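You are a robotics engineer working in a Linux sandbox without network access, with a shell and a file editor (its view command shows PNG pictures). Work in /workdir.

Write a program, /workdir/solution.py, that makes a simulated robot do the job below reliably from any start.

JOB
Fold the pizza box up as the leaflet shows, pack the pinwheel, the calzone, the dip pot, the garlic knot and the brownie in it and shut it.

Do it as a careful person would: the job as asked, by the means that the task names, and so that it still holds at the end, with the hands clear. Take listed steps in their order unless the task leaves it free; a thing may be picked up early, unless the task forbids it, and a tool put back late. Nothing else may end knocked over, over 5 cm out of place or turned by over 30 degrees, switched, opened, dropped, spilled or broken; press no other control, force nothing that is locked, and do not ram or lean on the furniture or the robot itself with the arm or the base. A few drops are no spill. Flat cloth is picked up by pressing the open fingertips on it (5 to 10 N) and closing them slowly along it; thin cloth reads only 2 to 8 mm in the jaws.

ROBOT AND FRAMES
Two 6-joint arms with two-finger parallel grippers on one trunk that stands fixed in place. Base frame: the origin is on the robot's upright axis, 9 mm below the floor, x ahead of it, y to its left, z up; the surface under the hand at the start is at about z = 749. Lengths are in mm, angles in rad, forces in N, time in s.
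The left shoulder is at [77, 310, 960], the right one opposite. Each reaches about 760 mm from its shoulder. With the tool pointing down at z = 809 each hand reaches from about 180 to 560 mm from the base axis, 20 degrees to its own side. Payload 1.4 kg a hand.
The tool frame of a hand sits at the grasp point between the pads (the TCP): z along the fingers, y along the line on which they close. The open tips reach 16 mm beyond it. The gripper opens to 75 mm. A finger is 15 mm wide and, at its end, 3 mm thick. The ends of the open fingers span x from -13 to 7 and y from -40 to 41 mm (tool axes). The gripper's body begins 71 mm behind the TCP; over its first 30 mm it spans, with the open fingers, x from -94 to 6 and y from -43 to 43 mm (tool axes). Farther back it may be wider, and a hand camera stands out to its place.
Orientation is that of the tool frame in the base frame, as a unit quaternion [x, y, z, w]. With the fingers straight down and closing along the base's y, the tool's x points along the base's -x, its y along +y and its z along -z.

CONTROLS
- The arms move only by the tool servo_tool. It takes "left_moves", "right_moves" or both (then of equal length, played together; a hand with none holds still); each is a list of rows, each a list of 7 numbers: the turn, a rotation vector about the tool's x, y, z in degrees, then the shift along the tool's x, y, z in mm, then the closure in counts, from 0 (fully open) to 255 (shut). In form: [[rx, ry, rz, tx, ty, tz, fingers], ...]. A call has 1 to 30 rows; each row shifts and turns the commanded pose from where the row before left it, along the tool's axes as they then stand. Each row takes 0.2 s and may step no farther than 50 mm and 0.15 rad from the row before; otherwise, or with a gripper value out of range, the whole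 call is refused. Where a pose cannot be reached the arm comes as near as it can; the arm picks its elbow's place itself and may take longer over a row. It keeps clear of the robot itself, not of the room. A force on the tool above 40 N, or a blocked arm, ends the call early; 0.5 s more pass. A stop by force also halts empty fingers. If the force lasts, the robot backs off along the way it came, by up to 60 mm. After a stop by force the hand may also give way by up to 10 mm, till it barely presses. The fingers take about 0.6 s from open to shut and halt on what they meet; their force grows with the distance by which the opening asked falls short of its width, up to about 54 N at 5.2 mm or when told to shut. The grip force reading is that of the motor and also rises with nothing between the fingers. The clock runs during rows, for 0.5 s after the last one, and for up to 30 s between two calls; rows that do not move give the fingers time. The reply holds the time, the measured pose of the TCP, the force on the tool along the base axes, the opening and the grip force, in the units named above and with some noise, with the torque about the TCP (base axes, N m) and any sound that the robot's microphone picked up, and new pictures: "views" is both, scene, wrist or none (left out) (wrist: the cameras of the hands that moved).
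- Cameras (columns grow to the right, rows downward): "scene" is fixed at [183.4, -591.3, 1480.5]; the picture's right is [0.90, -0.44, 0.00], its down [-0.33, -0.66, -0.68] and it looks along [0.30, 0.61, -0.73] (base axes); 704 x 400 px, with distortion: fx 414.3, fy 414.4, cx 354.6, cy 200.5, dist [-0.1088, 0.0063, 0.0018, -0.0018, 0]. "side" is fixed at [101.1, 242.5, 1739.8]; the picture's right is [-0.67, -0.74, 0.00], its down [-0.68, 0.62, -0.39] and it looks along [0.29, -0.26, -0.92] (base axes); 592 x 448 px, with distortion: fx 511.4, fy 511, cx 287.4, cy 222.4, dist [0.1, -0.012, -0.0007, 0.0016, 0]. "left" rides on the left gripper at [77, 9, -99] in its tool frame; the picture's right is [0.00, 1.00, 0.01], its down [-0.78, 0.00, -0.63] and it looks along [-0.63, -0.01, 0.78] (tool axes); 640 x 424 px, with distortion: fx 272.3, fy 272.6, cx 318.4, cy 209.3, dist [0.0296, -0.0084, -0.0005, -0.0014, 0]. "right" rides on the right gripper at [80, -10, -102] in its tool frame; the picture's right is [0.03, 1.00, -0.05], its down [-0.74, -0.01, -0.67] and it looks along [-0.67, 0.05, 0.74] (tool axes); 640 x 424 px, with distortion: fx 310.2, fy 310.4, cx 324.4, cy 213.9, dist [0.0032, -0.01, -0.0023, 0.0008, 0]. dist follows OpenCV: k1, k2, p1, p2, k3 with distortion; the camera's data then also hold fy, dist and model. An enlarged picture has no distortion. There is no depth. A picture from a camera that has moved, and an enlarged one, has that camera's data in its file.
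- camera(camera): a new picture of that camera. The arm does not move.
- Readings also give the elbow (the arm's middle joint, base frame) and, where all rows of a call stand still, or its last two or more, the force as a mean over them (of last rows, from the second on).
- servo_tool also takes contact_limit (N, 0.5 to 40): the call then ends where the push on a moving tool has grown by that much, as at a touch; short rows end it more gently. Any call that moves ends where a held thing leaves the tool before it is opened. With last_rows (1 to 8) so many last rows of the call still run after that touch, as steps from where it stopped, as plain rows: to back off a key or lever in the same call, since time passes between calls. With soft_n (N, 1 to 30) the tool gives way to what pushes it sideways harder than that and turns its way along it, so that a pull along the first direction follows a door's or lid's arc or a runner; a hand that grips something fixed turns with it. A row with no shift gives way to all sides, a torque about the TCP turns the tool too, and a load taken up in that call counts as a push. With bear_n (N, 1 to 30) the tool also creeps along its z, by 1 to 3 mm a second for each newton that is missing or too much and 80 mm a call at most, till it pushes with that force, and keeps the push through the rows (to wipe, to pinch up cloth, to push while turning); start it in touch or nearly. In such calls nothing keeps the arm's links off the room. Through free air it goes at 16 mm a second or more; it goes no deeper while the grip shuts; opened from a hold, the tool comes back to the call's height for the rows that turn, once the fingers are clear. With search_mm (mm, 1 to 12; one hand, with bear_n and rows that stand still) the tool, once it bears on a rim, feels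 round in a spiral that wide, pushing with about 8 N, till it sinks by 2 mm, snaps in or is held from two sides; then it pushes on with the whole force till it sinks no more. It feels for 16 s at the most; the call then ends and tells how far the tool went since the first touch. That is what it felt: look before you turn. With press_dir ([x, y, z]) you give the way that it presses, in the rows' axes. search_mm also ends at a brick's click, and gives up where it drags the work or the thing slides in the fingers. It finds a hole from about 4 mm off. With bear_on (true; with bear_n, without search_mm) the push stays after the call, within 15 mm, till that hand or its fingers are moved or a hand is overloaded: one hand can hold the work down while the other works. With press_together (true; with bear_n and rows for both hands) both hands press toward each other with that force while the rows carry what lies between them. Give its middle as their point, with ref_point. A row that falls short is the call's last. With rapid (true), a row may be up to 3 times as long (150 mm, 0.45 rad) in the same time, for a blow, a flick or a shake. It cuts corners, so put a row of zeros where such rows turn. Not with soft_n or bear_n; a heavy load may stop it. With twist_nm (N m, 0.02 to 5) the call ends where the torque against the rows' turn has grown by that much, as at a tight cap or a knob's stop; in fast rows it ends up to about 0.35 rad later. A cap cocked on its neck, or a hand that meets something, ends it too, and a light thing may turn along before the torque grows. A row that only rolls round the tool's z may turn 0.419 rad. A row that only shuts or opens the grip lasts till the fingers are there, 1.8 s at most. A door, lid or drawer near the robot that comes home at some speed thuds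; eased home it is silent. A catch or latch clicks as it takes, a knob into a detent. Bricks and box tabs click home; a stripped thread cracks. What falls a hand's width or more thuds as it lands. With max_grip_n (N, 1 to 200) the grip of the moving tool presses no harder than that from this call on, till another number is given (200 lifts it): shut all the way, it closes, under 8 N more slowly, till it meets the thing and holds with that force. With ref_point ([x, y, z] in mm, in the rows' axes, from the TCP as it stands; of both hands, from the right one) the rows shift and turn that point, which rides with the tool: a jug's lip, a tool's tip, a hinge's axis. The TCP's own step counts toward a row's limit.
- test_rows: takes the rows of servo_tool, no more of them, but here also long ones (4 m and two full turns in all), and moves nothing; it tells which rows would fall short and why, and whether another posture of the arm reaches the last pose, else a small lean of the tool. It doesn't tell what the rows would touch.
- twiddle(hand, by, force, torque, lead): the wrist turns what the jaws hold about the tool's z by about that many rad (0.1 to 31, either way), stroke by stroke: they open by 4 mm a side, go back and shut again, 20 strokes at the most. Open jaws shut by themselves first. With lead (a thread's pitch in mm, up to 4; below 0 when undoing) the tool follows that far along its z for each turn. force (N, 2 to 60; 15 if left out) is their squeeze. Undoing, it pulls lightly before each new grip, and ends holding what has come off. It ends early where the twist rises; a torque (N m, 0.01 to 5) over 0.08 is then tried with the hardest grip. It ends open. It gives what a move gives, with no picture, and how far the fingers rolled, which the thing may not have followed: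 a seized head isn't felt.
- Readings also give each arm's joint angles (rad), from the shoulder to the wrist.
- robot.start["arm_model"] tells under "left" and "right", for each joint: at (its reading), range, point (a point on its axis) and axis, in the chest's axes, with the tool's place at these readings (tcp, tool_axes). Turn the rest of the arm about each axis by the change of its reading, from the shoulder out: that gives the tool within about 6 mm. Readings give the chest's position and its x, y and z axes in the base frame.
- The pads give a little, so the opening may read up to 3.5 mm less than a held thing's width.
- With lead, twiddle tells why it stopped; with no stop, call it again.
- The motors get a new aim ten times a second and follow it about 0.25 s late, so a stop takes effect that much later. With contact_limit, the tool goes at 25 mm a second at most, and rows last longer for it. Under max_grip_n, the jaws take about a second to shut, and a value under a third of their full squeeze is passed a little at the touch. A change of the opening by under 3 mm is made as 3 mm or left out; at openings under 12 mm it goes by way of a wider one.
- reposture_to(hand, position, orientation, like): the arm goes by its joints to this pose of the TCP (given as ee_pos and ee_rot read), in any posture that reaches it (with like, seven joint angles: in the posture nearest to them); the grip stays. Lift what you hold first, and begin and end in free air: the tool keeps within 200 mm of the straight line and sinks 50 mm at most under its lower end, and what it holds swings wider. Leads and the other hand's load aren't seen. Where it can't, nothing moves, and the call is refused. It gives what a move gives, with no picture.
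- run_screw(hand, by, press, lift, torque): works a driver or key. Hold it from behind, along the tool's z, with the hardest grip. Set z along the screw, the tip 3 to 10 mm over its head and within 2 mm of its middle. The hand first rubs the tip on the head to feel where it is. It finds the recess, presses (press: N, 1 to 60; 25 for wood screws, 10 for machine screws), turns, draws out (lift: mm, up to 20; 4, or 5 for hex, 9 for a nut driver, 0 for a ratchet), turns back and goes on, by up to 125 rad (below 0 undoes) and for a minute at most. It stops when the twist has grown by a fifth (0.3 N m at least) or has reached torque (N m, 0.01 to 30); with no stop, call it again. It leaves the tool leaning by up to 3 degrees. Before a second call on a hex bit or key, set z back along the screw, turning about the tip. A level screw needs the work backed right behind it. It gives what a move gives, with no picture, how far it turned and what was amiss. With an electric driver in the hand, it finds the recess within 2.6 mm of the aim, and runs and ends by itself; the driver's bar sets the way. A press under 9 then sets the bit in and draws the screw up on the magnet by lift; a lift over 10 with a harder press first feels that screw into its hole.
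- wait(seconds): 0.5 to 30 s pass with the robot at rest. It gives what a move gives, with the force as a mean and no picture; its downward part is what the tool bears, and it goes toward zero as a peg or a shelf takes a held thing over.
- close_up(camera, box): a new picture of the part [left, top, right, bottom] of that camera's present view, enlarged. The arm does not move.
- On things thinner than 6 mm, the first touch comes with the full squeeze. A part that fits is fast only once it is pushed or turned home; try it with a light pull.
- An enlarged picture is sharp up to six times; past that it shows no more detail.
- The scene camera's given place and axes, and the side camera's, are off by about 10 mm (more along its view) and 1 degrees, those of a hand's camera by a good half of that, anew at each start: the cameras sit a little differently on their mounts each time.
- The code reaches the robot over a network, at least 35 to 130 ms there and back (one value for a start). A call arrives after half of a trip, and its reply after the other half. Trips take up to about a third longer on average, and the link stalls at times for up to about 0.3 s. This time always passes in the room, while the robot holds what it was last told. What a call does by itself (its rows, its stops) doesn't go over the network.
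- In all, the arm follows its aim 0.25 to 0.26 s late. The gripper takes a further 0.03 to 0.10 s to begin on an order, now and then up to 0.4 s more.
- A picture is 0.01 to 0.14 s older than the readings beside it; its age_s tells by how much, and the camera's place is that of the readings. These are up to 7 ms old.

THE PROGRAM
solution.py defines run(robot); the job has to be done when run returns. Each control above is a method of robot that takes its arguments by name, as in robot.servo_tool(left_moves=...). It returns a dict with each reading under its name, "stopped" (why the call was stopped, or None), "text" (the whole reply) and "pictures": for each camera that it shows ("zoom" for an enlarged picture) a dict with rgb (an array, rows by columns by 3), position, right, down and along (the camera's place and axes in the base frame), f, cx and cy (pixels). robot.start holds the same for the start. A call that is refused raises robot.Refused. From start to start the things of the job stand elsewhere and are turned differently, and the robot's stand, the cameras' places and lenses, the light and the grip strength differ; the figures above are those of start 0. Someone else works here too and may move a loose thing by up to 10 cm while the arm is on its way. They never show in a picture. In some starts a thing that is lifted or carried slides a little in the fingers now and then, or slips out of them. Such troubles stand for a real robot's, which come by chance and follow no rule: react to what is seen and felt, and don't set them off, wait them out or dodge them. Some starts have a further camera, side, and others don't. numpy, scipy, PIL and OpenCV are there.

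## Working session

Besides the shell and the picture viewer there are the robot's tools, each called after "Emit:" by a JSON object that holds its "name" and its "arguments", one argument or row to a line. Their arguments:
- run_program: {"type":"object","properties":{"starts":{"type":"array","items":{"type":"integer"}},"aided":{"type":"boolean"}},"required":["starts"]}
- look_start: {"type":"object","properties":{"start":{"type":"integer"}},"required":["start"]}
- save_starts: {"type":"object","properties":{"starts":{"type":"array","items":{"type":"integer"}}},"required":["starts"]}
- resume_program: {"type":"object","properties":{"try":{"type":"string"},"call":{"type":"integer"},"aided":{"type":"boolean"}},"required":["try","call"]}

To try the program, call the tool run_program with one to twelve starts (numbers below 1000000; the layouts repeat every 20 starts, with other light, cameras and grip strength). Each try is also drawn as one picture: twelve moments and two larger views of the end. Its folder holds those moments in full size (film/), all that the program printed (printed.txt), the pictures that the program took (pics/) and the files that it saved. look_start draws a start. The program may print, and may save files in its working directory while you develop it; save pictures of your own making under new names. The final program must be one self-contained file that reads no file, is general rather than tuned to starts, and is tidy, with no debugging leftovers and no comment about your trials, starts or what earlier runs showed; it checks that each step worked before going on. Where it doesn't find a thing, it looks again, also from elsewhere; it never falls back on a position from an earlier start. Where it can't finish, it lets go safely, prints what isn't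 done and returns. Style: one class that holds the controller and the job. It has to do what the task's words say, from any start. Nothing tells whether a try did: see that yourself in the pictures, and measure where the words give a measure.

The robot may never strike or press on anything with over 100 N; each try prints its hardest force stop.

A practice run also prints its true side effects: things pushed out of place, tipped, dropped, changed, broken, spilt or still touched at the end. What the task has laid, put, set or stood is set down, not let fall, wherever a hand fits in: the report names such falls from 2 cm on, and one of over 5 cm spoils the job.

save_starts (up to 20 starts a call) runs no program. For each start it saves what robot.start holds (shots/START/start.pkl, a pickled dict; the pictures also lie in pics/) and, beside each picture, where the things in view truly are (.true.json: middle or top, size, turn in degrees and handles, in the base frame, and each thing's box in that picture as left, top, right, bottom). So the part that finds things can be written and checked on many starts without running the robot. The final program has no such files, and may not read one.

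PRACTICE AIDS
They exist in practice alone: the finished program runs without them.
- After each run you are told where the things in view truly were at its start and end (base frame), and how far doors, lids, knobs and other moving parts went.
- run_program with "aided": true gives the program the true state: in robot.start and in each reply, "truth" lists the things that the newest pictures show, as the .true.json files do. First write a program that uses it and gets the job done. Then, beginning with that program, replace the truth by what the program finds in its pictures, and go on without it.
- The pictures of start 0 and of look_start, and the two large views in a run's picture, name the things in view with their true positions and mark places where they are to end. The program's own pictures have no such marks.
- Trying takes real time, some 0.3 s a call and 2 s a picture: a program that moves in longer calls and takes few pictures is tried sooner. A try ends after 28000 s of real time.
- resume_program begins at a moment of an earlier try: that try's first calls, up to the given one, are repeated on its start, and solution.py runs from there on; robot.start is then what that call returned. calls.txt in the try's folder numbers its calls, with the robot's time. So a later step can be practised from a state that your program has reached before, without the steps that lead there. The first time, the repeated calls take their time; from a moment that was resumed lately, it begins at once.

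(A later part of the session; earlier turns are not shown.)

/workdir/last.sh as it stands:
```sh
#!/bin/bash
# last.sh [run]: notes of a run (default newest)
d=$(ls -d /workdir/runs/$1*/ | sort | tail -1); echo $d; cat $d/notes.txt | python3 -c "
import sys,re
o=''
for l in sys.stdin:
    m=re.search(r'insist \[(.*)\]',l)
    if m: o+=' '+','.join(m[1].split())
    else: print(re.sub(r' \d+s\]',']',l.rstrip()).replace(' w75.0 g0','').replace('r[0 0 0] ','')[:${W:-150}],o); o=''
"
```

```bash
cd /workdir
for s in 2 8 15; do echo == $s; grep -v "insist\|^\[[0-9 s]*\] [RL] \|slide\|scene\|side [0-9]\.\|{0:" runs/054_start$s/notes.txt | sed 's/ [0-9]*s\]/]/' | cut -c1-170 | tail -11; done; echo == 1; W=100 ./last.sh 054_start1/ 2>/dev/null | grep -A16 "first near" | cut -c1-130
```

```text
== 2
[33] !! ["left hand out of reach, approached as far as the arm can: row 1 (row 1: the arm would meet the robot's body;
[35] SHORT left hand would fall short: row 5, 6, 7, 8, 9, 14, 16, 17 (row 5: joint 4 at its end (1 is at the shoulder); short by 12.0 mm and 0.14 rad; no clear p {left: [
[35]     raise Trouble(verdict[verdict.find("("):])
<run_path>.Trouble: (row 5: joint 4 at its end (1 is at the shoulder); short by 12.0 mm and 0.14 rad; no clear posture reaches the last pose from here)

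[35] real 51.1 cpu 6.43
== 8
[157] margins [-34.5, -33.6]
[157] move [ 238.1 -186.9  732.3  -18.7] by [ 49.4 -19.2   0.   10.6] 21.4
[158] SHORT right hand would fall short: row 5, 6, 7 (row 5: the arm would meet the robot's body; short by 10.0 mm and 0.017 rad; no clear posture reaches the las {right:
[158] TROUBLE (row 5: the arm would meet the robot's body; short by 10.0 mm and 0.017 rad; no clear posture reaches the last pose from here; it does with the tool turned 
[167] SHORT left hand would fall short: row 5, 6, 7 (row 5: the arm would meet the robot's body; short by 13.0 mm and 0.035 rad; no clear posture reaches the last {right:
[173] seen |
[173] AGAIN far side 79.1 167.0
[173]     if s.robot.troubles > LIMIT: raise RuntimeError('too many troubles')
RuntimeError: too many troubles

[173] real 284.1 cpu 22.2
== 15
[171] TROUBLE (row 6: the arm would meet the robot's body; short by 9.0 mm and 0.0 rad; no clear posture reaches the last pose from here; it does with the tool turned by 
[185] seen |
[185] MARK far side
[185] margins [-45.7, -47.6]
[185] move [270.1  16.1 740.5 -27.2] by [ 95.6 106.2   0.    7.6] 13.5
[193] SHORT right hand would fall short: row 6, 7, 8, 9, 10 (row 6: the arm would meet the robot's body; short by 9.0 mm and 0.0 rad; no clear posture reaches the {right:
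[193] TROUBLE (row 6: the arm would meet the robot's body; short by 9.0 mm and 0.0 rad; no clear posture reaches the last pose from here; it does with the tool turned by 
[193]     if s.robot.troubles > LIMIT: raise RuntimeError('too many troubles')
RuntimeError: too many troubles

[193] real 339.7 cpu 26.1
== 1
```

```bash
cd /workdir && cat > last.sh <<'EOF'
#!/bin/bash
# last.sh [run]: notes of a run (default newest)
d=$(ls -d /workdir/runs/$1/ 2>/dev/null | grep start || ls -d /workdir/runs/$1*/ | sort | tail -1); echo $d; cat $d/notes.txt | python3 -c "
import sys,re
o=''
for l in sys.stdin:
    m=re.search(r'insist \[(.*)\]',l)
    if m: o+=' '+','.join(m[1].split()) if ${I:-0} else ''
    else: print(re.sub(r' \d+s\]',']',l.rstrip()).replace(' w75.0 g0','').replace('r[0 0 0] ','')[:${W:-150}],o); o=''
"
EOF
W=100 ./last.sh 054_start1 | grep -A22 "first near" | grep -v slide; echo; W=100 ./last.sh 054_start10 | grep -A22 "first near" | grep -v slide | tail -12;  for s in 8 15; do grep SHORT runs/054_start$s/notes.txt | tail -2 | sed 's/.*{/{/'; done; grep "tray\|adjusted\|off " runs/054_*/notes.txt | cut -c10-130
```

```text
[168] first near side 0.00 147 
[168] margins [-25.2, -25.0] 
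[168] move [ 335.7 -172.2  740.5    3.5] by [38.1 -9.   0.   6.9] 13.5 
[175] L [-5 192 5] e[-5 2 1] r[1 1 0] w0.0 g41 | 
[177] R [-4 -52 6] e[-4 -2 2] r[0 1 0] w0.0 g38 | 
[195] seen | X=364 Y=-179 YAW=6 
[195] margins [-33.8, 3.05] 
[195] move [ 364.6 -181.4  740.5    6.4] by [11.5 -3.4  0.  -0.7] 13.5 
[202] L [-1 195 5] e[-1 5 1] r[1 0 0] w0.0 g40 | 
[204] R [-2 -51 6] e[-2 -1 2] w0.0 g44 | 
[222] seen | X=374 Y=-183 
[222] margins [-33.8, 13.5] 
[229] L [-2 68 4] e[-2 6 -3] r[1 0 0] w74.8 g0 | 

[308] seen | 
[308] AGAIN near side 8.70 147 
[308] margins [14.7, 14.7] 
[317] R [-7 -61 4] e[-7 1 -3] r[0 1 1] w74.5 g0 | 
[319] L [-119 49 59] e[0 -2 0] w74.9 g0 | 
[321] L [-71 48 50] e[20 -3 6] r[0 -4 1] w74.9 g0 | X=388 YAW=-2 
[323] L [-112 51 27] e[0 1 1] w74.9 g0 | 
[325] L [-73 45 44] e[11 -5 6] r[-1 -2 1] w74.9 g0 | 
[335] L [-44 54 37] e[0 4 -3] r[-1 -5 1] w74.9 g0 | 
[357] L [-26 51 24] e[2 1 -2] r[4 -7 1] w74.9 g0 | 
[359] L [-81 46 105] e[0 -4 3] r[-1 0 0] w74.9 g0 | 
[361] R [7 -61 98] e[7 1 4] r[1 -2 0] w74.5 g0 | X=390 
{right: [ 13.9 -15.3 143.3  42.3  -6.4  -6.3], left: [-72.7  18.8  89.   67.7 -11.9  82.2]}
{right: [  2.6 -17.5 124.6  69.  -12.3 -37.9], left: [-98.4  10.3 102.7  64.2 -31.8  72.8]}
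{right: [ 56.5  27.5 122.   19.8   7.4  37.6]}
{right: [ 56.5  27.5 121.9  19.8   7.5  37.6]}
start1/notes.txt:[90 132s] adjusted 0.76 [339.3, -171.3, 740.5, 4.99]
start1/notes.txt:[91 132s] off [ 0.7 -2.2  1.   0.3]
start1/notes.txt:[99 142s] tray [563.5 -41.6 740.5] 6.00 [ 48.5 216.5  30. ] leaflet 20.0
start10/notes.txt:[88 134s] adjusted 0.98 [435.3, -105.5, 744.9, 6.06]
start10/notes.txt:[89 134s] off [-1.6 -4.3  8.4 -0.2]
start10/notes.txt:[97 144s] tray [637.2  52.7 744.9] 8.00 [ 48.  210.5  30. ] leaflet 26.0
start15/notes.txt:[88 138s] adjusted 0.98 [303.7, -4.92, 740.5, -20.9]
start15/notes.txt:[89 138s] off [ 0.5 -1.2  2.   0.5]
start15/notes.txt:[97 148s] tray [555.8   1.3 740.5] -13.0 [ 48.5 213.5  30. ] leaflet 44.0
start5/notes.txt:[88 128s] adjusted 0.75 [318.9, -14.5, 742.9, 2.52]
start5/notes.txt:[89 128s] off [-0.2 -1.4  1.4  0.2]
start5/notes.txt:[97 137s] tray [546.5  30.5 742.9] 4.00 [ 47.5 210.5  30. ] leaflet 26.0
start8/notes.txt:[90 133s] adjusted 0.69 [289.5, -204.2, 732.3, -5.95]
start8/notes.txt:[91 133s] off [-0.3 -1.1  0.8  0.1]
start8/notes.txt:[101 149s] tray [542.3  59.5 732.3] -3.00 [ 46.5 203.5  30. ] leaflet 50.0
```

```bash
cd /workdir && for s in 1 10 5; do echo == $s; W=90 ./last.sh 054_start$s | grep -v "slide\|w0.0\|margins\|move" | grep -B1 -A3 " g[12][0-9] " | grep -v "^--" | head -14; done
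```

```text
== 1
[110] R [118 -84 3] e[1 -4 0] r[0 0 -1] | 
[112] R [118 -83 4] e[1 -3 1] r[0 0 -1] w60.5 g17 | 
[114] R [111 -82 15] e[2 -2 -3] r[1 0 0] w42.8 g0 | fs=6 
[116] R [123 -77 52] e[12 3 6] r[0 -3 0] | 
[118] R [127 -55 57] e[8 -5 -2] r[-1 -2 0] | 
[233] R [-124 -81 4] e[-7 -1 1] r[0 2 0] w74.5 g0 | 
[235] R [-116 -81 3] e[1 -1 1] w58.8 g17 | 
[237] R [-109 -81 13] e[0 -1 -5] w35.0 g0 | ns=10 
[239] R [-115 -82 44] e[-3 -2 -2] r[0 1 0] | 
[241] R [-123 -53 55] e[-4 -3 -4] r[-1 1 0] | 
== 10
[218] R [114 -75 1] e[-3 5 -2] r[1 0 0] w74.9 g0 | 
[220] R [115 -76 1] e[-1 4 -1] r[1 0 0] w67.7 g17 | 
[222] R [113 -72 16] e[4 8 -3] r[2 0 1] w60.1 g6 | fs=34 
[224] R [123 -74 51] e[12 6 5] r[1 -3 0] w74.9 g0 | fs=12 
[226] R [133 -48 56] e[14 2 -4] r[-1 -3 0] w74.9 g0 | 
[285] R [-114 -74 2] e[3 6 -1] r[1 0 0] w74.9 g0 | 
[287] R [-116 -73 2] e[1 7 0] r[2 0 0] w59.8 g16 | 
[289] R [-107 -77 8] e[3 3 -10] r[1 0 1] w19.1 g0 | ns=9 
[291] R [-114 -82 47] e[-2 -2 1] r[0 1 0] w74.5 g0 | 
[293] R [-122 -60 59] e[-4 -10 -1] r[-2 1 -1] w74.5 g0 | 
== 5
[108] R [118 -80 3] e[1 0 0] w74.8 g0 | 
[110] R [117 -80 3] e[0 0 1] w62.9 g15 | 
[112] R [114 -79 17] e[5 1 -1] r[1 0 1] w56.2 g7 | fs=32 
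[114] R [120 -77 49] e[8 3 3] r[1 -2 0] w75.1 g0 | fs=11 
[116] R [126 -51 58] e[7 -1 -2] r[-1 -2 0] w75.1 g0 | 
[252] R [-120 -81 3] e[-3 -1 1] r[-1 1 0] w74.5 g0 | 
[254] R [-116 -81 3] e[1 -1 0] w59.4 g15 | 
[256] !! stopped in row 6 (right hand): the arm was blocked (hand on something outside); t 
[256] TROUBLE stopped in row 6 (right hand): the arm was blocked (hand on something outsid 
[257] SHORT left hand would fall short: row 1 (row 1: the arm would meet the other arm; sh 
```

```bash
cd /workdir && ls && wc -l src/* && cat src/a_head.py
```

```text
build.py
dev
last.sh
mont.py
old
pics
runs
shots
solution.py
src
start0
  388 src/a_head.py
  244 src/b_routines.py
  242 src/c_motion.py
  247 src/d_calib.py
  107 src/e_vision.py
  303 src/g_job.py
 1531 total
"""Fold a pizza box from its flat blank, pack five pieces of food in it and shut it.

Lengths are in mm. The box frame has its origin on the table under the middle of the
base, x across the box (away from the robot), y toward the lid and z up.
"""
import re
from contextlib import suppress

import cv2
import numpy as np
from scipy.ndimage import map_coordinates
from scipy.optimize import least_squares
from scipy.spatial.distance import cdist
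from scipy.spatial.transform import Rotation

SIDE = {"left": 1.0, "right": -1.0}
OTHER = {"left": "right", "right": "left"}
ACROSS, ALONG, UP = np.eye(3)
NONE = np.zeros(3)
DOWN = np.diag([-1.0, 1.0, -1.0])
OPEN, SHUT = 75.0, 0.0
PLACE = ("x", "y", "z", "yaw")

# The arms: link lengths, joint limits, joint stiffness (N m / rad), friction (rad) and weights (N).
TCP = np.array([44.0, 0.0, 166.3])
TIP = np.array([1.5, 0.0, 15.0])
TIP_CORNERS = np.array([[6.3, -38.5, 14.2], [6.3, 38.5, 14.2]])
LOWER = np.array([-2.5, -1.5, 0.42, -1.535, -1.535, -2.059])
UPPER = np.array([2.5, 2.05, 3.05, 1.535, 1.535, 2.059])
STIFFNESS = np.array([80.0, 80.0, 80.0, 10.0, 10.0, 10.0])
GEAR_FLEX = 0.09
FRICTION = np.radians([0.4, 1.3, 0.95, 1.25, 1.0, 0.72])
PLATE = (np.array([0.0, 0.0, 821.0]), np.eye(3), np.array([162.0, 440.0, 37.0]))
WEIGHTS = 9.81 * np.array([0, 1.47, 0.98, 0.47, 0.4, 0.6])

# What is unknown about an arm, each with its count and expected size.
ARM_ERRORS = {
    "lens": (3, 8.0), "aim": (3, 0.012), "zero": (6, np.radians([1, 1, 1, 4, 4, 4])),
    "shift": (3, 20.0), "lean": (3, 0.02), "sag": (6, np.radians([0, 0.06, 0.06, 0.6, 0.6, 0])),
    "play": (6, 0.002),
}
ERROR_COUNT = sum(count for count, _ in ARM_ERRORS.values())

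# The blank: for each panel its parent, a point on its crease, the crease's axis and its outline.
CARD = 3.0


def mirrored(outline):
    return [(-x, y) for x, y in outline[::-1]]


def symmetric(half):
    return half + mirrored(half)


WALL = [(96.5, -98.2), (147.3, -98.2), (147.3, 98.2), (96.5, 98.2)]
FRONT_EAR = [(99.5, -98.2), (99.5, -157.6), (135.2, -157.6), (145.3, -137.6), (145.3, -98.2)]
BACK_EAR = [(145.3, 98.2), (145.3, 136.4), (135.2, 156.4), (99.5, 156.4), (99.5, 98.2)]
WING = [(92.2, 159.0), (100.6, 160.8), (109.3, 166.1), (117.6, 175.4), (126.1, 188.9),
        (134.7, 205.8), (134.7, 321.5), (92.2, 338.3)]
SLOT = [(34.8, -97.0), (34.8, -92.4), (71.4, -92.4), (71.4, -97.0)]
PANELS = {
    "base": (None, (0, 0), (1, 0), symmetric([(96.5, -101.5), (96.5, 101.5)])),
    "far side": ("base", (96.5, 0), (0, -1), WALL),
    "near side": ("base", (-96.5, 0), (0, 1), mirrored(WALL)),
    "far front ear": ("far side", (122, -98.2), (-1, 0), FRONT_EAR),
    "near front ear": ("near side", (-122, -98.2), (-1, 0), mirrored(FRONT_EAR)),
    "far back ear": ("far side", (122, 98.2), (1, 0), BACK_EAR),
    "near back ear": ("near side", (-122, 98.2), (1, 0), mirrored(BACK_EAR)),
    "front wall": ("base", (0, -101.5), (-1, 0),
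                   symmetric([(97.7, -152.6), (97.7, -107.0), (96.5, -101.5)])),
    "wall top": ("front wall", (0, -152.6), (-1, 0), symmetric([(93.5, -159.5), (93.5, -152.6)])),
    "inner wall": ("wall top", (0, -159.5), (-1, 0),
                   symmetric([(36.0, -207.8), (37.5, -210.8), (69.0, -210.8), (70.5, -207.8),
                              (90.5, -207.8), (93.5, -159.5)])),
    "back wall": ("base", (0, 101.5), (1, 0), symmetric([(96.4, 101.5), (96.4, 152.6)])),
    "lid": ("back wall", (0, 152.6), (1, 0), symmetric([(92.2, 152.6), (92.2, 345.5)])),
    "far wing": ("lid", (92.2, 250), (0, -1), WING),
    "near wing": ("lid", (-92.2, 250), (0, 1), mirrored(WING)),
    "flap": ("lid", (0, 345.5), (1, 0), symmetric([(86.8, 345.5), (75.2, 387.8)])),
}


def ring(radius, z, first=0, last=337.5, count=16):
    angles = np.radians(np.linspace(first, last, count))
    return np.stack([radius * np.cos(angles), radius * np.sin(angles), np.full(count, z)], 1)


# The food: points on the surface of each piece, from the middle of its foot. It is gripped along y.
FOOD = {
    "pinwheel": np.r_[ring(24, 0), ring(25.5, 8), ring(24, 16), ring(19, 19)],
    "calzone": np.r_[ring(37, 2, -10, 190), ring(36, 8, -10, 190), ring(29, 16, -8, 188), ring(14, 23) + [0, 12, 0]] - [0, 15, 0],
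    "dip pot": np.r_[ring(22, 0), ring(26, 19), ring(26, 21.5)],
    "garlic knot": np.r_[ring(16, 0), ring(21, 9), ring(17, 17), ring(7, 24)],
    "brownie": np.r_[ring(31, 0, 45, 315, 4), ring(31, 22, 45, 315, 4)],
}
SYMMETRY = {"calzone": 180, "brownie": 90}
GENTLE = 4.0


def about(axis, angle):
    """Turns by angles (rad) about the axis 0, 1 or 2."""
    m, i, j = np.zeros((*np.shape(angle), 3, 3)), (axis + 1) % 3, (axis + 2) % 3
    m[..., axis, axis] = 1
    m[..., i, i] = m[..., j, j] = np.cos(angle)
    m[..., j, i] = np.sin(angle)
    m[..., i, j] = -m[..., j, i]
    return m


def rx(degrees):
    return about(0, np.radians(degrees))


def ry(degrees):
    return about(1, np.radians(degrees))


def rz(degrees):
    return about(2, np.radians(degrees))


def apply(matrices, vectors):
    return (matrices @ np.asarray(vectors, float)[..., None])[..., 0]


def turned(vector):
    return cv2.Rodrigues(np.asarray(vector, float))[0]


def turn_of(matrix):
    return Rotation.from_matrix(matrix).as_rotvec()


def unit(v):
    return v / np.maximum(np.linalg.norm(v, axis=-1, keepdims=True), 1e-9)


def facing(heading, pitch=0.0):
    """Fingers down, their straight edge toward heading; pitch swings the tips that way (degrees)."""
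    return rz(heading + 180) @ DOWN @ ry(pitch)


def retreat(axes):
    """The direction between straight up and back along the fingers."""
    return unit(0.4 * UP - axes[..., 2])


def shoulder(hand):
    return np.array([60.0, 300.0 * SIDE[hand], 960.0])


def chain(hand, q):
    """The fingertip's place, the tool's axes, and the places and axes of the six joints."""
    r0 = about(2, q[..., 0])
    r1, r2, r3 = (r0 @ about(1, q[..., 1:k].sum(-1)) for k in (2, 3, 4))
    r5 = r3 @ about(0, q[..., 4]) @ about(2, q[..., 5])
    none = 0 * r0[..., 0]
    steps = [none + shoulder(hand), 20 * r0[..., 0], 264 * r1[..., 2], r2 @ [-60, 0, 245], 74 * r3[..., 2], none]
    places = np.cumsum(np.stack(steps, -2), -2)
    axes = np.stack([r0[..., 2], r0[..., 1], r0[..., 1], r0[..., 1], r3[..., 0], r5[..., 2]], -2)
    return places[..., 5, :] + r5 @ (TCP + TIP), r5, places, axes


def inverse(hand, tip, axes):
    """The joint angles for a pose of the fingertip; beyond reach the elbow leaves its range."""
    x, y, z = np.moveaxis(tip - axes @ (TCP + TIP) - shoulder(hand), -1, 0)
    swing = np.arctan2(y, x)
    m = about(2, -swing) @ axes
    pitch = np.arctan2(m[..., 0, 2], m[..., 2, 2]) % (2 * np.pi)
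    out, rise = np.hypot(x, y) - 20 - 74 * np.sin(pitch), z - 74 * np.cos(pitch)
    fore = np.hypot(60, 245)
    bend = np.arccos(np.clip((out ** 2 + rise ** 2 - 264 ** 2 - fore ** 2) / (2 * 264 * fore), -1, 1))
    upper = np.arctan2(out, rise) - np.arctan2(fore * np.sin(bend), 264 + fore * np.cos(bend))
    elbow = bend + np.arctan2(60, 245)
    return np.stack([swing, upper, elbow, pitch - upper - elbow,
                     -np.arcsin(np.clip(m[..., 1, 2], -1, 1)), np.arctan2(m[..., 1, 0], m[..., 1, 1])], -1)


def slack(q):
    """How far the nearest joint is from its limit."""
    return np.minimum(q - LOWER, UPPER - q).min(-1)


def overreach(hand, q, force=NONE, torque=NONE):
    """How far beyond q the command lies when the fingertip exerts a force and a torque (N m)."""
    tip, _, places, axes = chain(hand, q)
    torques = apply(np.cross(axes, tip[..., None, :] - places), force) / 1000 + apply(axes, torque)
    return torques * (1 + GEAR_FLEX) / STIFFNESS


def gravity_torques(hand, q):
    _, r, places, axes = chain(hand, q)
    centres = (places[..., [0, 1, 2, 4, 4, 4], :] + places[..., [0, 2, 3, 4, 4, 4], :]) / 2
    centres += np.array([0, 0, 0, 0, 10, 75])[:, None] * r[..., None, :, 2]
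    beyond = np.triu(np.ones((6, 6))) * WEIGHTS
    levers = beyond @ centres - beyond.sum(1)[:, None] * places
    return (axes[..., 1] * levers[..., 0] - axes[..., 0] * levers[..., 1]) / 1000


def reading_error(hand, q, errors):
    """By how much the true joint angles q exceed what the motors read."""
    tip, turn, places, axes = chain(hand, q)
    rates = np.concatenate([np.cross(axes, (tip - turn @ TIP)[..., None, :] - places) / 1000, axes], -1)
    damped = np.linalg.inv(np.swapaxes(rates, -1, -2) @ rates + 0.0004 * np.eye(6))
    shift = apply(rates, damped[..., :3] @ errors["shift"]) / 1000
    shift /= np.maximum(np.abs(shift).max(-1, keepdims=True) / 0.15, 1)
    return errors["zero"] + errors["sag"] * gravity_torques(hand, q) + shift


def true_pose(hand, q, errors, lag=0.0):
    """Where the fingertip truly is when the motors read q."""
    true = q
    for _ in range(5):
        true = q + reading_error(hand, true, errors)
    tip, axes, _, _ = chain(hand, true + errors["play"] * lag)
    lean = turned(errors["lean"])
    return (tip - shoulder(hand)) @ lean.T + shoulder(hand), lean @ axes


def unpack_errors(vector):
    errors, at = {}, 0
    for name, (count, size) in ARM_ERRORS.items():
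        errors[name] = vector[at:at + count] * size
        at += count
    return errors


def between(start, stops, step, turn):
    """Poses from start through the stops, at most step (mm) and turn (rad) apart."""
    p, r = start[:2]
    poses = []
    for stop in stops:
        p1, r1 = np.asarray(stop[0], float), stop[1]
        vector = turn_of(r.T @ r1)
        n = max(1, int(np.ceil(max(np.linalg.norm(p1 - p) / step, np.linalg.norm(vector) / turn))))
        poses += [(p + (p1 - p) * k / n, r @ turned(vector * k / n), *stop[2:]) for k in range(1, n + 1)]
        p, r = p1, r1
    return poses


def panel_frames(box):
    """For each panel the turn and shift that take it from the flat blank to where it is."""
    frames = {"base": (rz(box["yaw"]), np.array([box["x"], box["y"], box["z"]]))}
    for name, (parent, point, axis, _) in PANELS.items():
        if parent:
            r0, t0 = frames[parent]
            fold = turned(np.radians(box[name]) * np.array([*axis, 0.0]))
            pivot = np.array([*point, CARD / 2])
            frames[name] = (r0 @ fold, t0 + r0 @ (pivot - fold @ pivot))
    return frames


def rod(first, last, count):
    return np.linspace(first, last, count)


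FINGER_BALLS = np.concatenate([
    rod((5, 1, 14, 2), (-1, 10, -48, 8), 9), rod((-2, 1, 14, 2), (-38, 7, -30, 7), 7),
    rod((-48, 8, -37, 7), (-84, 11, -54, 8), 4), rod((-3, 15, -62, 10), (-85, 15, -62, 10), 7),
    rod((-6, 5, -8, 5), (-24, 11, -42, 11), 4)])
BODY_BALLS = np.concatenate([
    *(rod((x, -30, -83, 12), (x, 30, -83, 12), 4) for x in (-82, -44, -6)),
    rod((-44, 0, -110, 29), (-44, 0, -150, 29), 3), rod((0, 0, -102, 7), (75, 0, -113, 7), 7),
    [(90, 0, -115, 17)]])
UPPER_ARM = 7


def hand_balls(tip, axes, width):
    """Balls (centre and radius) that fill the fingers, the gripper and its camera."""
    finger = FINGER_BALLS + [0, width / 2, 0, 0]
    balls = np.concatenate([finger, finger * [1, -1, 1, 1], BODY_BALLS])
    centres = tip[..., None, :] + (balls[:, :3] - TIP) @ np.swapaxes(axes, -1, -2)
    return np.concatenate([centres, np.broadcast_to(balls[:, 3:], (*centres.shape[:-1], 1))], -1)


def arm_balls(hand, tip, axes, width):
    """The balls of a hand and those of its arm."""
    _, _, places, turns = chain(hand, inverse(hand, tip, axes))
    _, top, elbow, wrist, hub, _ = np.moveaxis(places, -2, 0)
    centres = np.concatenate([rod(hub, hub - 72 * turns[..., 4, :], 3), rod(wrist, elbow, 7),
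                              rod(elbow, top, UPPER_ARM - 1), [top - 60 * UP]])
    radii = np.broadcast_to([33] * 3 + [46] + [35] * 6 + [45] * UPPER_ARM, (*tip.shape[:-1], len(centres)))
    return np.concatenate([hand_balls(tip, axes, width),
                           np.concatenate([np.moveaxis(centres, 0, -2), radii[..., None]], -1)], -2)


def food_points(name, piece):
    """The surface of a piece of food that is given by its x, y, z, yaw and scale."""
    return piece[..., None, :3] + piece[..., 4, None, None] * FOOD[name] @ np.swapaxes(rz(piece[..., 3]), -1, -2)


def food_balls(name, piece):
    """Balls that fill a piece of food."""
    normals, limits = hull_lines(FOOD[name][:, :2])
    spokes = ring(1, 0)
    reach = np.min((limits - 11) / np.maximum(spokes[:, :2] @ normals.T, 1e-6), 1, keepdims=True)
    centres = np.r_[spokes * reach, [NONE]] + 13 * UP
    centres = piece[..., None, :3] + piece[..., 4, None, None] * centres @ np.swapaxes(rz(piece[..., 3]), -1, -2)
    return np.concatenate([centres, np.full((*centres.shape[:-1], 1), 11.0)], -1)


def block_gaps(balls, block):
    """How far balls are from a block, given by its middle, axes and half sizes."""
    middle, axes, half = block
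    out = np.abs((balls[..., :3] - middle) @ axes) - half
    return np.linalg.norm(np.maximum(out, 0), axis=-1) + np.minimum(out.max(-1), 0) - balls[..., 3]


def hull_lines(outline):
    corners = cv2.convexHull(np.float32(outline))[:, 0].astype(float)
    normals = unit(np.roll(corners, -1, 0) - corners)[:, ::-1] * [1, -1]
    return normals, np.sum(normals * corners, 1)


HULLS = {name: hull_lines(panel[3]) for name, panel in PANELS.items()}


def panel_gaps(balls, frames, name):
    """How far balls are from one panel of the box."""
    flat = (balls[..., :3] - frames[name][1]) @ frames[name][0]
    beside = np.max(flat[..., :2] @ HULLS[name][0].T - HULLS[name][1], -1)
    above = np.abs(flat[..., 2] - CARD / 2) - CARD / 2
    return np.hypot(np.maximum(beside, 0), np.maximum(above, 0)) - balls[..., 3]


def ball_gaps(balls, others):
    """How far balls are from the nearest of some others."""
    gaps = cdist(balls[..., :3].reshape(-1, 3), others[:, :3]) - others[:, 3]
    return gaps.min(1).reshape(balls.shape[:-1]) - balls[..., 3]


def behind_balls(eye, points, balls):
    """Which points are hidden from the eye by balls."""
    centres = balls[..., :3] - eye
    ahead = centres @ unit(points - eye).T
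    beside = np.sum(centres ** 2, -1, keepdims=True) - ahead ** 2
    return np.any((beside < balls[..., 3:] ** 2) & (ahead > 40) & (ahead < np.linalg.norm(points - eye, axis=1)), -2)


def project(view, points):
    """The pixels of points in a view, and which of them lie in the picture."""
    d = (np.asarray(points, float) - view["position"]) @ view["axes"]
    depth = np.maximum(d[..., 2], 1.0)
    x, y = np.clip(d[..., 0] / depth, -2, 2), np.clip(d[..., 1] / depth, -2, 2)
    k1, k2, p1, p2, _ = view["dist"]
    r2 = x * x + y * y
    k = 1 + k1 * r2 + k2 * r2 * r2
    u = view["cx"] + view["f"] * (x * k + 2 * p1 * x * y + p2 * (r2 + 2 * x * x))
    v = view["cy"] + view["fy"] * (y * k + p1 * (r2 + 2 * y * y) + 2 * p2 * x * y)
    rows, columns = view["rgb"].shape[:2]
    corner = (max(view["cx"], columns - view["cx"]) ** 2 + max(view["cy"], rows - view["cy"]) ** 2)
    inside = (d[..., 2] > 20) & (r2 < 1.6 * corner / view["f"] ** 2)
    return np.stack([u, v], -1), inside & (u > 3) & (u < columns - 4) & (v > 3) & (v < rows - 4)


def sample(image, pixels, order=1):
    return map_coordinates(image, [pixels[..., 1], pixels[..., 0]], order=order, mode="nearest")


def cut_edges(step=3.0):
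    """Points along the cut edges of the flat blank, with their outward normals and panels."""
    outlines = [(name, panel[3]) for name, panel in PANELS.items()]
    shapes = [np.float32(outline) for _, outline in outlines]
    points, normals, owners = [], [], []
    for index, (name, outline) in enumerate(outlines + [("base", SLOT), ("base", mirrored(SLOT))]):
        corners = np.array(outline)
        for a, b in zip(corners, np.roll(corners, -1, 0)):
            length, along = np.linalg.norm(b - a), unit(b - a)
            normal = np.array([along[1], -along[0]])
            for s in np.linspace(2, length - 2, int(max(length - 1.5, 0) / step)):
                point = a + along * s
                beside = tuple(map(float, point + 0.7 * normal))
                if index >= len(shapes) or all(cv2.pointPolygonTest(o, beside, False) < 0 for o in shapes):
                    points.append([*point, CARD])
                    normals.append([*normal, 0.0])
                    owners.append(list(PANELS).index(name))
    return np.array(points), np.array(normals), np.array(owners)


EDGE_POINTS, EDGE_NORMALS, EDGE_OWNERS = cut_edges()


def folded(box, points=EDGE_POINTS, owners=EDGE_OWNERS):
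    """Where points of the flat blank are when it is placed and folded as box tells."""
    frames = panel_frames(box)
    turns, shifts = (np.array([frames[name][k] for name in PANELS]) for k in (0, 1))
    return apply(turns[owners], points) + shifts[owners]
```

```bash
cd /workdir && cat src/b_routines.py
```

```text
# Routines: lists of acts in the box frame. They are first checked for room, then performed.

def stop(point, axes, contact=TIP, force=NONE, torque=NONE):
    """The fingertip's pose and load when the tool's point contact is at point and exerts a force."""
    offset = axes @ (np.asarray(contact) - TIP)
    return point - offset, axes, np.asarray(force, float), torque + np.cross(offset, force) / 1000


def act(hand, opening, *stops, step=12, rest=0, squeeze=200, firm=0):
    """A hand goes through stops; with firm, it aims up to that much farther to get to each."""
    return {"hand": hand, "opening": opening, "stops": stops, "step": step, "rest": rest,
            "squeeze": squeeze, "firm": firm}


def openers(routine):
    """For each hand in a routine its first act, cut down to the first stop."""
    return {part["hand"]: {**part, "stops": part["stops"][:1]} for part in reversed(routine)}


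def arc(degrees):
    """The direction that rises from the box's front over the top to its back."""
    return rx(-degrees) @ -ALONG


def leaning(degrees):
    """Jaws along the box, the hand leaning toward its front."""
    return rx(degrees) @ facing(180)


def outward(hand, pitch=0.0):
    """Jaws across the box, the camera toward the hand's own end of it."""
    return facing(180 - 90 * SIDE[hand], pitch)


def pressed(hand, y, force, work):
    """Do work while the open fingertips of a hand pin the card to the table."""
    def tips(z, load=0.0):
        return stop((0, y, z), outward(hand, -33), (7, 0, 16), -load * UP)

    return [act(hand, OPEN, tips(90), tips(8), tips(3), tips(3, 3), tips(3, force / 2), tips(3, force), step=15),
            *work, act(hand, OPEN, tips(3, force / 2), tips(3), tips(10), tips(90), step=20)]


def gripping(hand, point, axes):
    """Take hold of an upright wall from above."""
    return [act(hand, 56, stop(point + 75 * UP, axes), stop(point, axes), step=15, rest=1),
            act(hand, SHUT, stop(point, axes), rest=3)]


def releasing(hand, point, axes):
    return [act(hand, SHUT, stop(point, axes, force=3 * UP), rest=1),
            act(hand, 40, stop(point, axes), stop(point, axes), stop(point + 75 * UP, axes), step=20)]


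def pinch_side(hand, out):
    """Start a flat side: one finger pins the base while the other presses on the side's edge and lifts it."""
    jaw, axis = np.sign(outward(hand)[0, 1] * out), -out * ALONG
    beside, anchor = np.array([157.3 * out, 80 * SIDE[hand], 0]), np.array([79.3 * out, 80 * SIDE[hand], 3])

    def outer(z, load=0.0):
        return stop(beside + z * UP, ry(4 * out) @ outward(hand), (1.5, 37.5 * jaw, 16), -load * UP)

    def inner(roll, load, moment=0.0, half=33.5, z=0.0):
        return stop(anchor + z * UP, ry(-roll * out) @ outward(hand), (1.5, -half * jaw, 16),
                    -load * (UP + 0.15 * out * ACROSS), moment * axis)

    return [act(hand, OPEN, outer(90), outer(5), outer(0, 1), rest=1),
            act(hand, OPEN, *(inner(-2.3, load, -0.375, 37.5) for load in (5, 9, 15, 21)), step=3, rest=1),
            act(hand, SHUT, inner(-2.3, 21, -0.45, 37.5), step=3, rest=3, squeeze=20),
            act(hand, SHUT, *(inner(roll, 21, min(0.1, roll / 200)) for roll in np.linspace(2.5, 25, 6)), squeeze=20),
            act(hand, OPEN, inner(25, 12), inner(25, 4), inner(25, 0), inner(12, 0, z=35))]


def fold_side(hand, name, box, top):
    """Bend a side over to the angle top, from where it springs back to upright."""
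    out, now = np.sign(PANELS[name][1][0]), box[name]
    hinge, aside = np.array([96.5 * out, 55 * SIDE[hand], 1.5]), 9 * out * ACROSS
    contact = (7, 37.5 * np.sign(outward(hand)[0, 1] * out), 16)

    def pad(angle, push=0.0, inward=0.0, away=NONE, lap=13):
        spoke, normal = rz(90 * out) @ arc(angle), rz(90 * out) @ arc(angle + 90)
        roll = ry(out * np.interp(angle, [40, 90], [16, 0]))
        point = 50.8 * spoke - roll @ UP * min(lap, 50.8 * spoke[2] - 1) if angle < 90 else 38 * spoke
        force = push * unit(normal - UP * (angle > 125)) - inward * spoke
        return stop(hinge + point - 1.5 * normal + away, roll @ outward(hand, -23), contact, force)

    def lift(low, high, lap):
        """The pad bears on the side's edge and takes it along."""
        angles = [low, *np.linspace(low + 4, high, 7)]
        return act(hand, OPEN, pad(low, away=aside, lap=lap), pad(low, 0, 2.5, lap=lap),
                   *(pad(a, min(3, (a - low) / 4), min(7, 11 - a / 6), lap=lap) for a in angles), step=8)

    work = pinch_side(hand, out) if now < 8 else []
    work += [act(hand, OPEN, pad(np.clip(now, 9, 75), away=aside + 45 * UP))]
    if now < 18:
        work += [lift(max(now, 9), 52, 8), act(hand, OPEN, pad(45), pad(30, away=aside), step=8)]
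    start = np.clip(now, 68, 75)
    work += [lift(max(now, 20), 60, 16) if now < 50 else act(hand, OPEN, pad(min(now, 75), away=aside)),
             act(hand, OPEN, *(pad(a, np.clip((a - now) / 6, 0, 3.5)) for a in np.arange(start, 125, 12)), step=6, firm=25),
             act(hand, OPEN, pad(132, 5), pad(140, 10), *[pad(top, 14)] * 9, step=5, firm=35),
             act(hand, OPEN, pad(135, 4), *(pad(a) for a in (120, 100, 80, 65)), pad(65, away=60 * UP), step=15)]
    return pressed(OTHER[hand], -66 * SIDE[hand], 21, work)


def fold_ear(name, box, top):
    """Sweep an ear round its upright crease with the shut fingers while the other hand holds its side."""
    out, end = np.sign(PANELS[name][1])
    hand = "left" if end > 0 else "right"
    hold, axes = np.array([98 * out, -62 * end, 28]), outward(OTHER[hand], -33)

    def finger(angle, push=0.0, z=28.0):
        turn = rz((angle - 19) * out * end)
        return stop([96.5 * out, 98.2 * end, z] + turn @ (42 * end * ALONG), outward(hand, -26),
                    force=rz(angle * out * end) @ (-push * out * ACROSS))

    start = box[name] - 16
    return [*gripping(OTHER[hand], hold, axes), act(OTHER[hand], SHUT, stop(hold, axes, force=-15 * UP)),
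            act(hand, SHUT, finger(start, z=95), finger(start), step=15),
            act(hand, SHUT, *(finger(a, min(2, (a - start - 16) / 10)) for a in np.linspace(start + 20, top, 9)),
                *[finger(top, 2)] * 7, step=10, firm=25),
            act(hand, SHUT, *(finger(a) for a in np.linspace(top, 75, 5)), finger(75, z=95), step=16),
            *releasing(OTHER[hand], hold, axes)]


def fold_front(wall):
    """Raise the front wall, roll its top over the ears and squeeze the tabs into their slots."""
    hold, axes = np.array([97.0 * wall, 30, 28]), outward("left", -20)
    foot, outer, inner = np.array([20.0 * wall, -101.5, 1.5]), (1.5, -37.5, 15), (1.5, 39, 16)

    def under(point, push=NONE):
        return stop(point, leaning(35), outer, push)

    def over(hinge, radius, angle, push):
        point = np.array([0, hinge, 52.6]) + radius * arc(angle) - 3 * arc(angle + 90)
        return stop(point, leaning(min(10, (255 - angle) / 3)), inner, push * arc(angle + 90))

    start = foot - [0, 123, 0.5]
    return [*gripping("left", hold, axes),
            act("right", OPEN, under(start + 90 * UP), under(start), step=15),
            act("left", SHUT, stop(hold + 28 * UP, axes), step=8, rest=1),
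            act("right", OPEN, under(foot - [0, 92, 0.5]), under(foot + 92 * arc(15)), step=8),
            act("left", SHUT, stop(hold, axes), stop(hold, axes, force=-15 * UP), step=8),
            act("right", OPEN, *(under(foot + 92 * arc(a), 1.5 * arc(a + 90)) for a in (30, 45, 60, 75, 88)), step=10),
            act("right", OPEN, *(under(foot + 92 * arc(a)) for a in (75, 60, 45)), under((0, -220, 70)),
                under((0, -270, 70)), stop((0, -195, 62), leaning(10), inner), step=18),
            act("right", OPEN, *(stop([0, -105.5, -16.5] + 106.3 * arc(a), leaning(10), inner, 1.5 * arc(a + 90))
                                 for a in (60, 75, 90)), step=10),
            act("right", OPEN, *(over(-101.5, 39, a, 3.5) for a in (120, 150, 180, 200, 220)),
                *(over(-94.6, 34, a, 4) for a in (225, 240, 255)), step=8, firm=2),
            act("right", OPEN, stop((0, -108, 12), leaning(0)), step=8, rest=1)], releasing("left", hold, axes)


FRONT_GRIP = np.array([0.0, -98.0, 22.0])


def held(work):
    """Do work while the right hand holds the box by its front wall."""
    return [*gripping("right", FRONT_GRIP, leaning(0)),
            act("right", SHUT, stop(FRONT_GRIP, leaning(0), force=-8 * UP, torque=-0.1 * ACROSS)),
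            *work, *releasing("right", FRONT_GRIP, leaning(0))]


def on_lid(wall, lid, along, outside=0.0, x=0.0):
    """A point on the lid, so far from its crease, at these angles of the back wall and the lid."""
    return [x, 101.5, 1.5] + 51.1 * arc(180 - wall) + along * arc(180 - wall - lid) + outside * arc(270 - wall - lid)


def raise_lid(box, x):
    """Tip the box to get a finger under the lid, then swing the back wall and the lid up."""
    def pad(point, opening=OPEN):
        return stop(point, leaning(-35), (1.5, opening / 2, 15))

    def swung(angles, opening):
        return [pad(on_lid(min(a, 90), max(a - 90, 0), 205, x=x), opening) for a in angles]

    if box["back wall"] + box["lid"] < 8:
        work = [act("left", OPEN, pad((x, 405, 80)), pad((x, 405, 4)), step=15),
                act("right", SHUT, stop(FRONT_GRIP + 10 * UP, leaning(9), torque=0.1 * ACROSS), step=5, rest=1),
                act("left", OPEN, pad((x, 364, 4)), *swung([10], OPEN), step=10),
                act("right", SHUT, stop(FRONT_GRIP, leaning(0), force=-10 * UP, torque=-0.12 * ACROSS), step=5)]
    else:
        work = [act("left", OPEN, pad((x, 470, 80)), pad((x, 470, 8)), pad((x, 364, 8)), step=15)]
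    return held([*work, act("left", OPEN, *swung([25, 40, 55], OPEN), step=20),
                 act("left", 40, *swung([70, 90, 105, 118], 40), step=20, rest=20),
                 act("left", 40, *swung([105, 90, 70, 55], 40), pad(on_lid(48, 0, 290, x=x), 40), step=25)])


def fold_lid_edge(name, box, top, tilt):
    """Grip a wing or the flap of the raised lid and turn it round its crease."""
    out = np.sign(PANELS[name][1][0])
    point = np.array([120 * out, 305, 1.5] if out else [0, 362, 1.5])
    fingers = rz(-tilt * (out or -1)) @ -ALONG
    edge = np.cross(fingers, UP) * (out or 1)
    axes = np.stack([edge, np.cross(fingers, edge), fingers], 1)

    def jaws(angle, back=0.0, moment=0.0):
        wall = box["back wall"] if out else np.interp(angle, [0, top], [box["back wall"], 20])
        turn, shift = panel_frames({**box, **dict.fromkeys(PLACE, 0.0), name: angle, "back wall": wall})[name]
        return stop(turn @ (point - back * fingers) + shift, turn @ axes, torque=moment * turn @ [*PANELS[name][2], 0])

    now, end = box[name], 0.57 * top
    return [act("left", OPEN, jaws(now, 80), jaws(now), step=15, rest=1), act("left", SHUT, jaws(now), rest=3),
            act("left", SHUT, *(jaws(a, 0, min(0.15, (a - now) / 130)) for a in np.linspace(now, top, 14)), rest=20),
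            act("left", SHUT, *(jaws(a) for a in np.linspace(top, end, 6))),
            act("left", 45, jaws(end), jaws(end), jaws(end, 80), step=15)]


def shut_lid(box):
    """Swing the lid over; one finger pushes its flap in behind the front wall, the other presses it home."""
    def tip(point, lean, push=0.0, jaw=0.0, press=0.0):
        return stop(point, leaning(lean), (1.5, 17.5 * jaw, 15), push * ALONG - press * UP)

    def on_flap(gap, outside=3.0):
        bend = gap - box["flap"]
        return tip(on_lid(90, 90 - gap, 192.9) + 27 * arc(bend) + outside * arc(90 + bend), 40, jaw=-1)

    wall, lid = box["back wall"], box["lid"]
    behind = [tip(on_lid(wall, lid, 290, 50, 60) + 40 * UP, -60), tip(on_lid(wall, lid, 260, 50, 60), -65),
              tip(on_lid(wall, lid, 170, 45, 50), -65)]
    rise = [tip(on_lid(a, lid, 190 - a * 2 / 3, 3, max(80 - a * 4 / 3, 0)), np.clip(a + lid - 132, -65, -45))
            for a in np.linspace(wall - 7, 90, 5)]
    tuck = [tip((0, y, z), 40, push, -1) for y, z, push in (
        (-101, 84, 2), (-97, 78, 3.5), (-94, 72, 4.5), (-89, 70, 5), (-85, 70, 5), (-82, 69, 5), (-82, 62, 5), (-83, 55, 4.5))]
    home = [tip((0, y, z), lean, push, 1, press) for y, z, lean, push, press in (
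        (-59, 75, 28, 2, 0), (-62, 70, 15, 0, 1), (-63, 61, 4, 0, 2), (-63, 52, -3, 0, 3), (-63, 52, -3, 0, 5))]
    return [act("right", 35, tip((0, -135, 110), 20, jaw=1), tip((0, -120, 40), 35, jaw=1), tip((0, -105, 40), 35, jaw=1)),
            act("left", SHUT, *(behind if wall + lid < 75 else behind[2:]), *rise, step=18),
            act("left", SHUT, *(tip(on_lid(90, a, 130, 3), -45, -1) for a in np.linspace(lid + 8, 68, 7))),
            act("right", 35, tip((0, -150, 60), 35, jaw=1), tip((0, -150, 165), 40, jaw=1), on_flap(26, 15), step=15),
            act("right", 35, on_flap(26), on_flap(17), step=6),
            act("left", SHUT, tip((0, 20, 130), -45), tip((0, 125, 80), -10), tip((0, 120, 38), -10),
                tip((0, 106, 38), -10), step=15),
            act("right", 35, *tuck, *home, *home[-1:] * 4, step=6, firm=12),
            act("right", 35, tip((0, -63, 58), 0, jaw=1), tip((0, -90, 130), 10, jaw=1), step=15),
            act("left", SHUT, tip((0, 130, 40), -10), tip((0, 200, 110), -20), step=20)]


def sliding(force):
    """Set the shut fingertips of both hands on the card."""
    return [act(hand, SHUT, *(stop((0, y, z), facing(180 - 45 * SIDE[hand], -12), force=-load * UP)
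                              for z, load in ((90, 0), (8, 0), (4, 0), (4, force / 2), (4, force))), step=15)
            for hand, y in (("left", 190), ("right", -50))]
```

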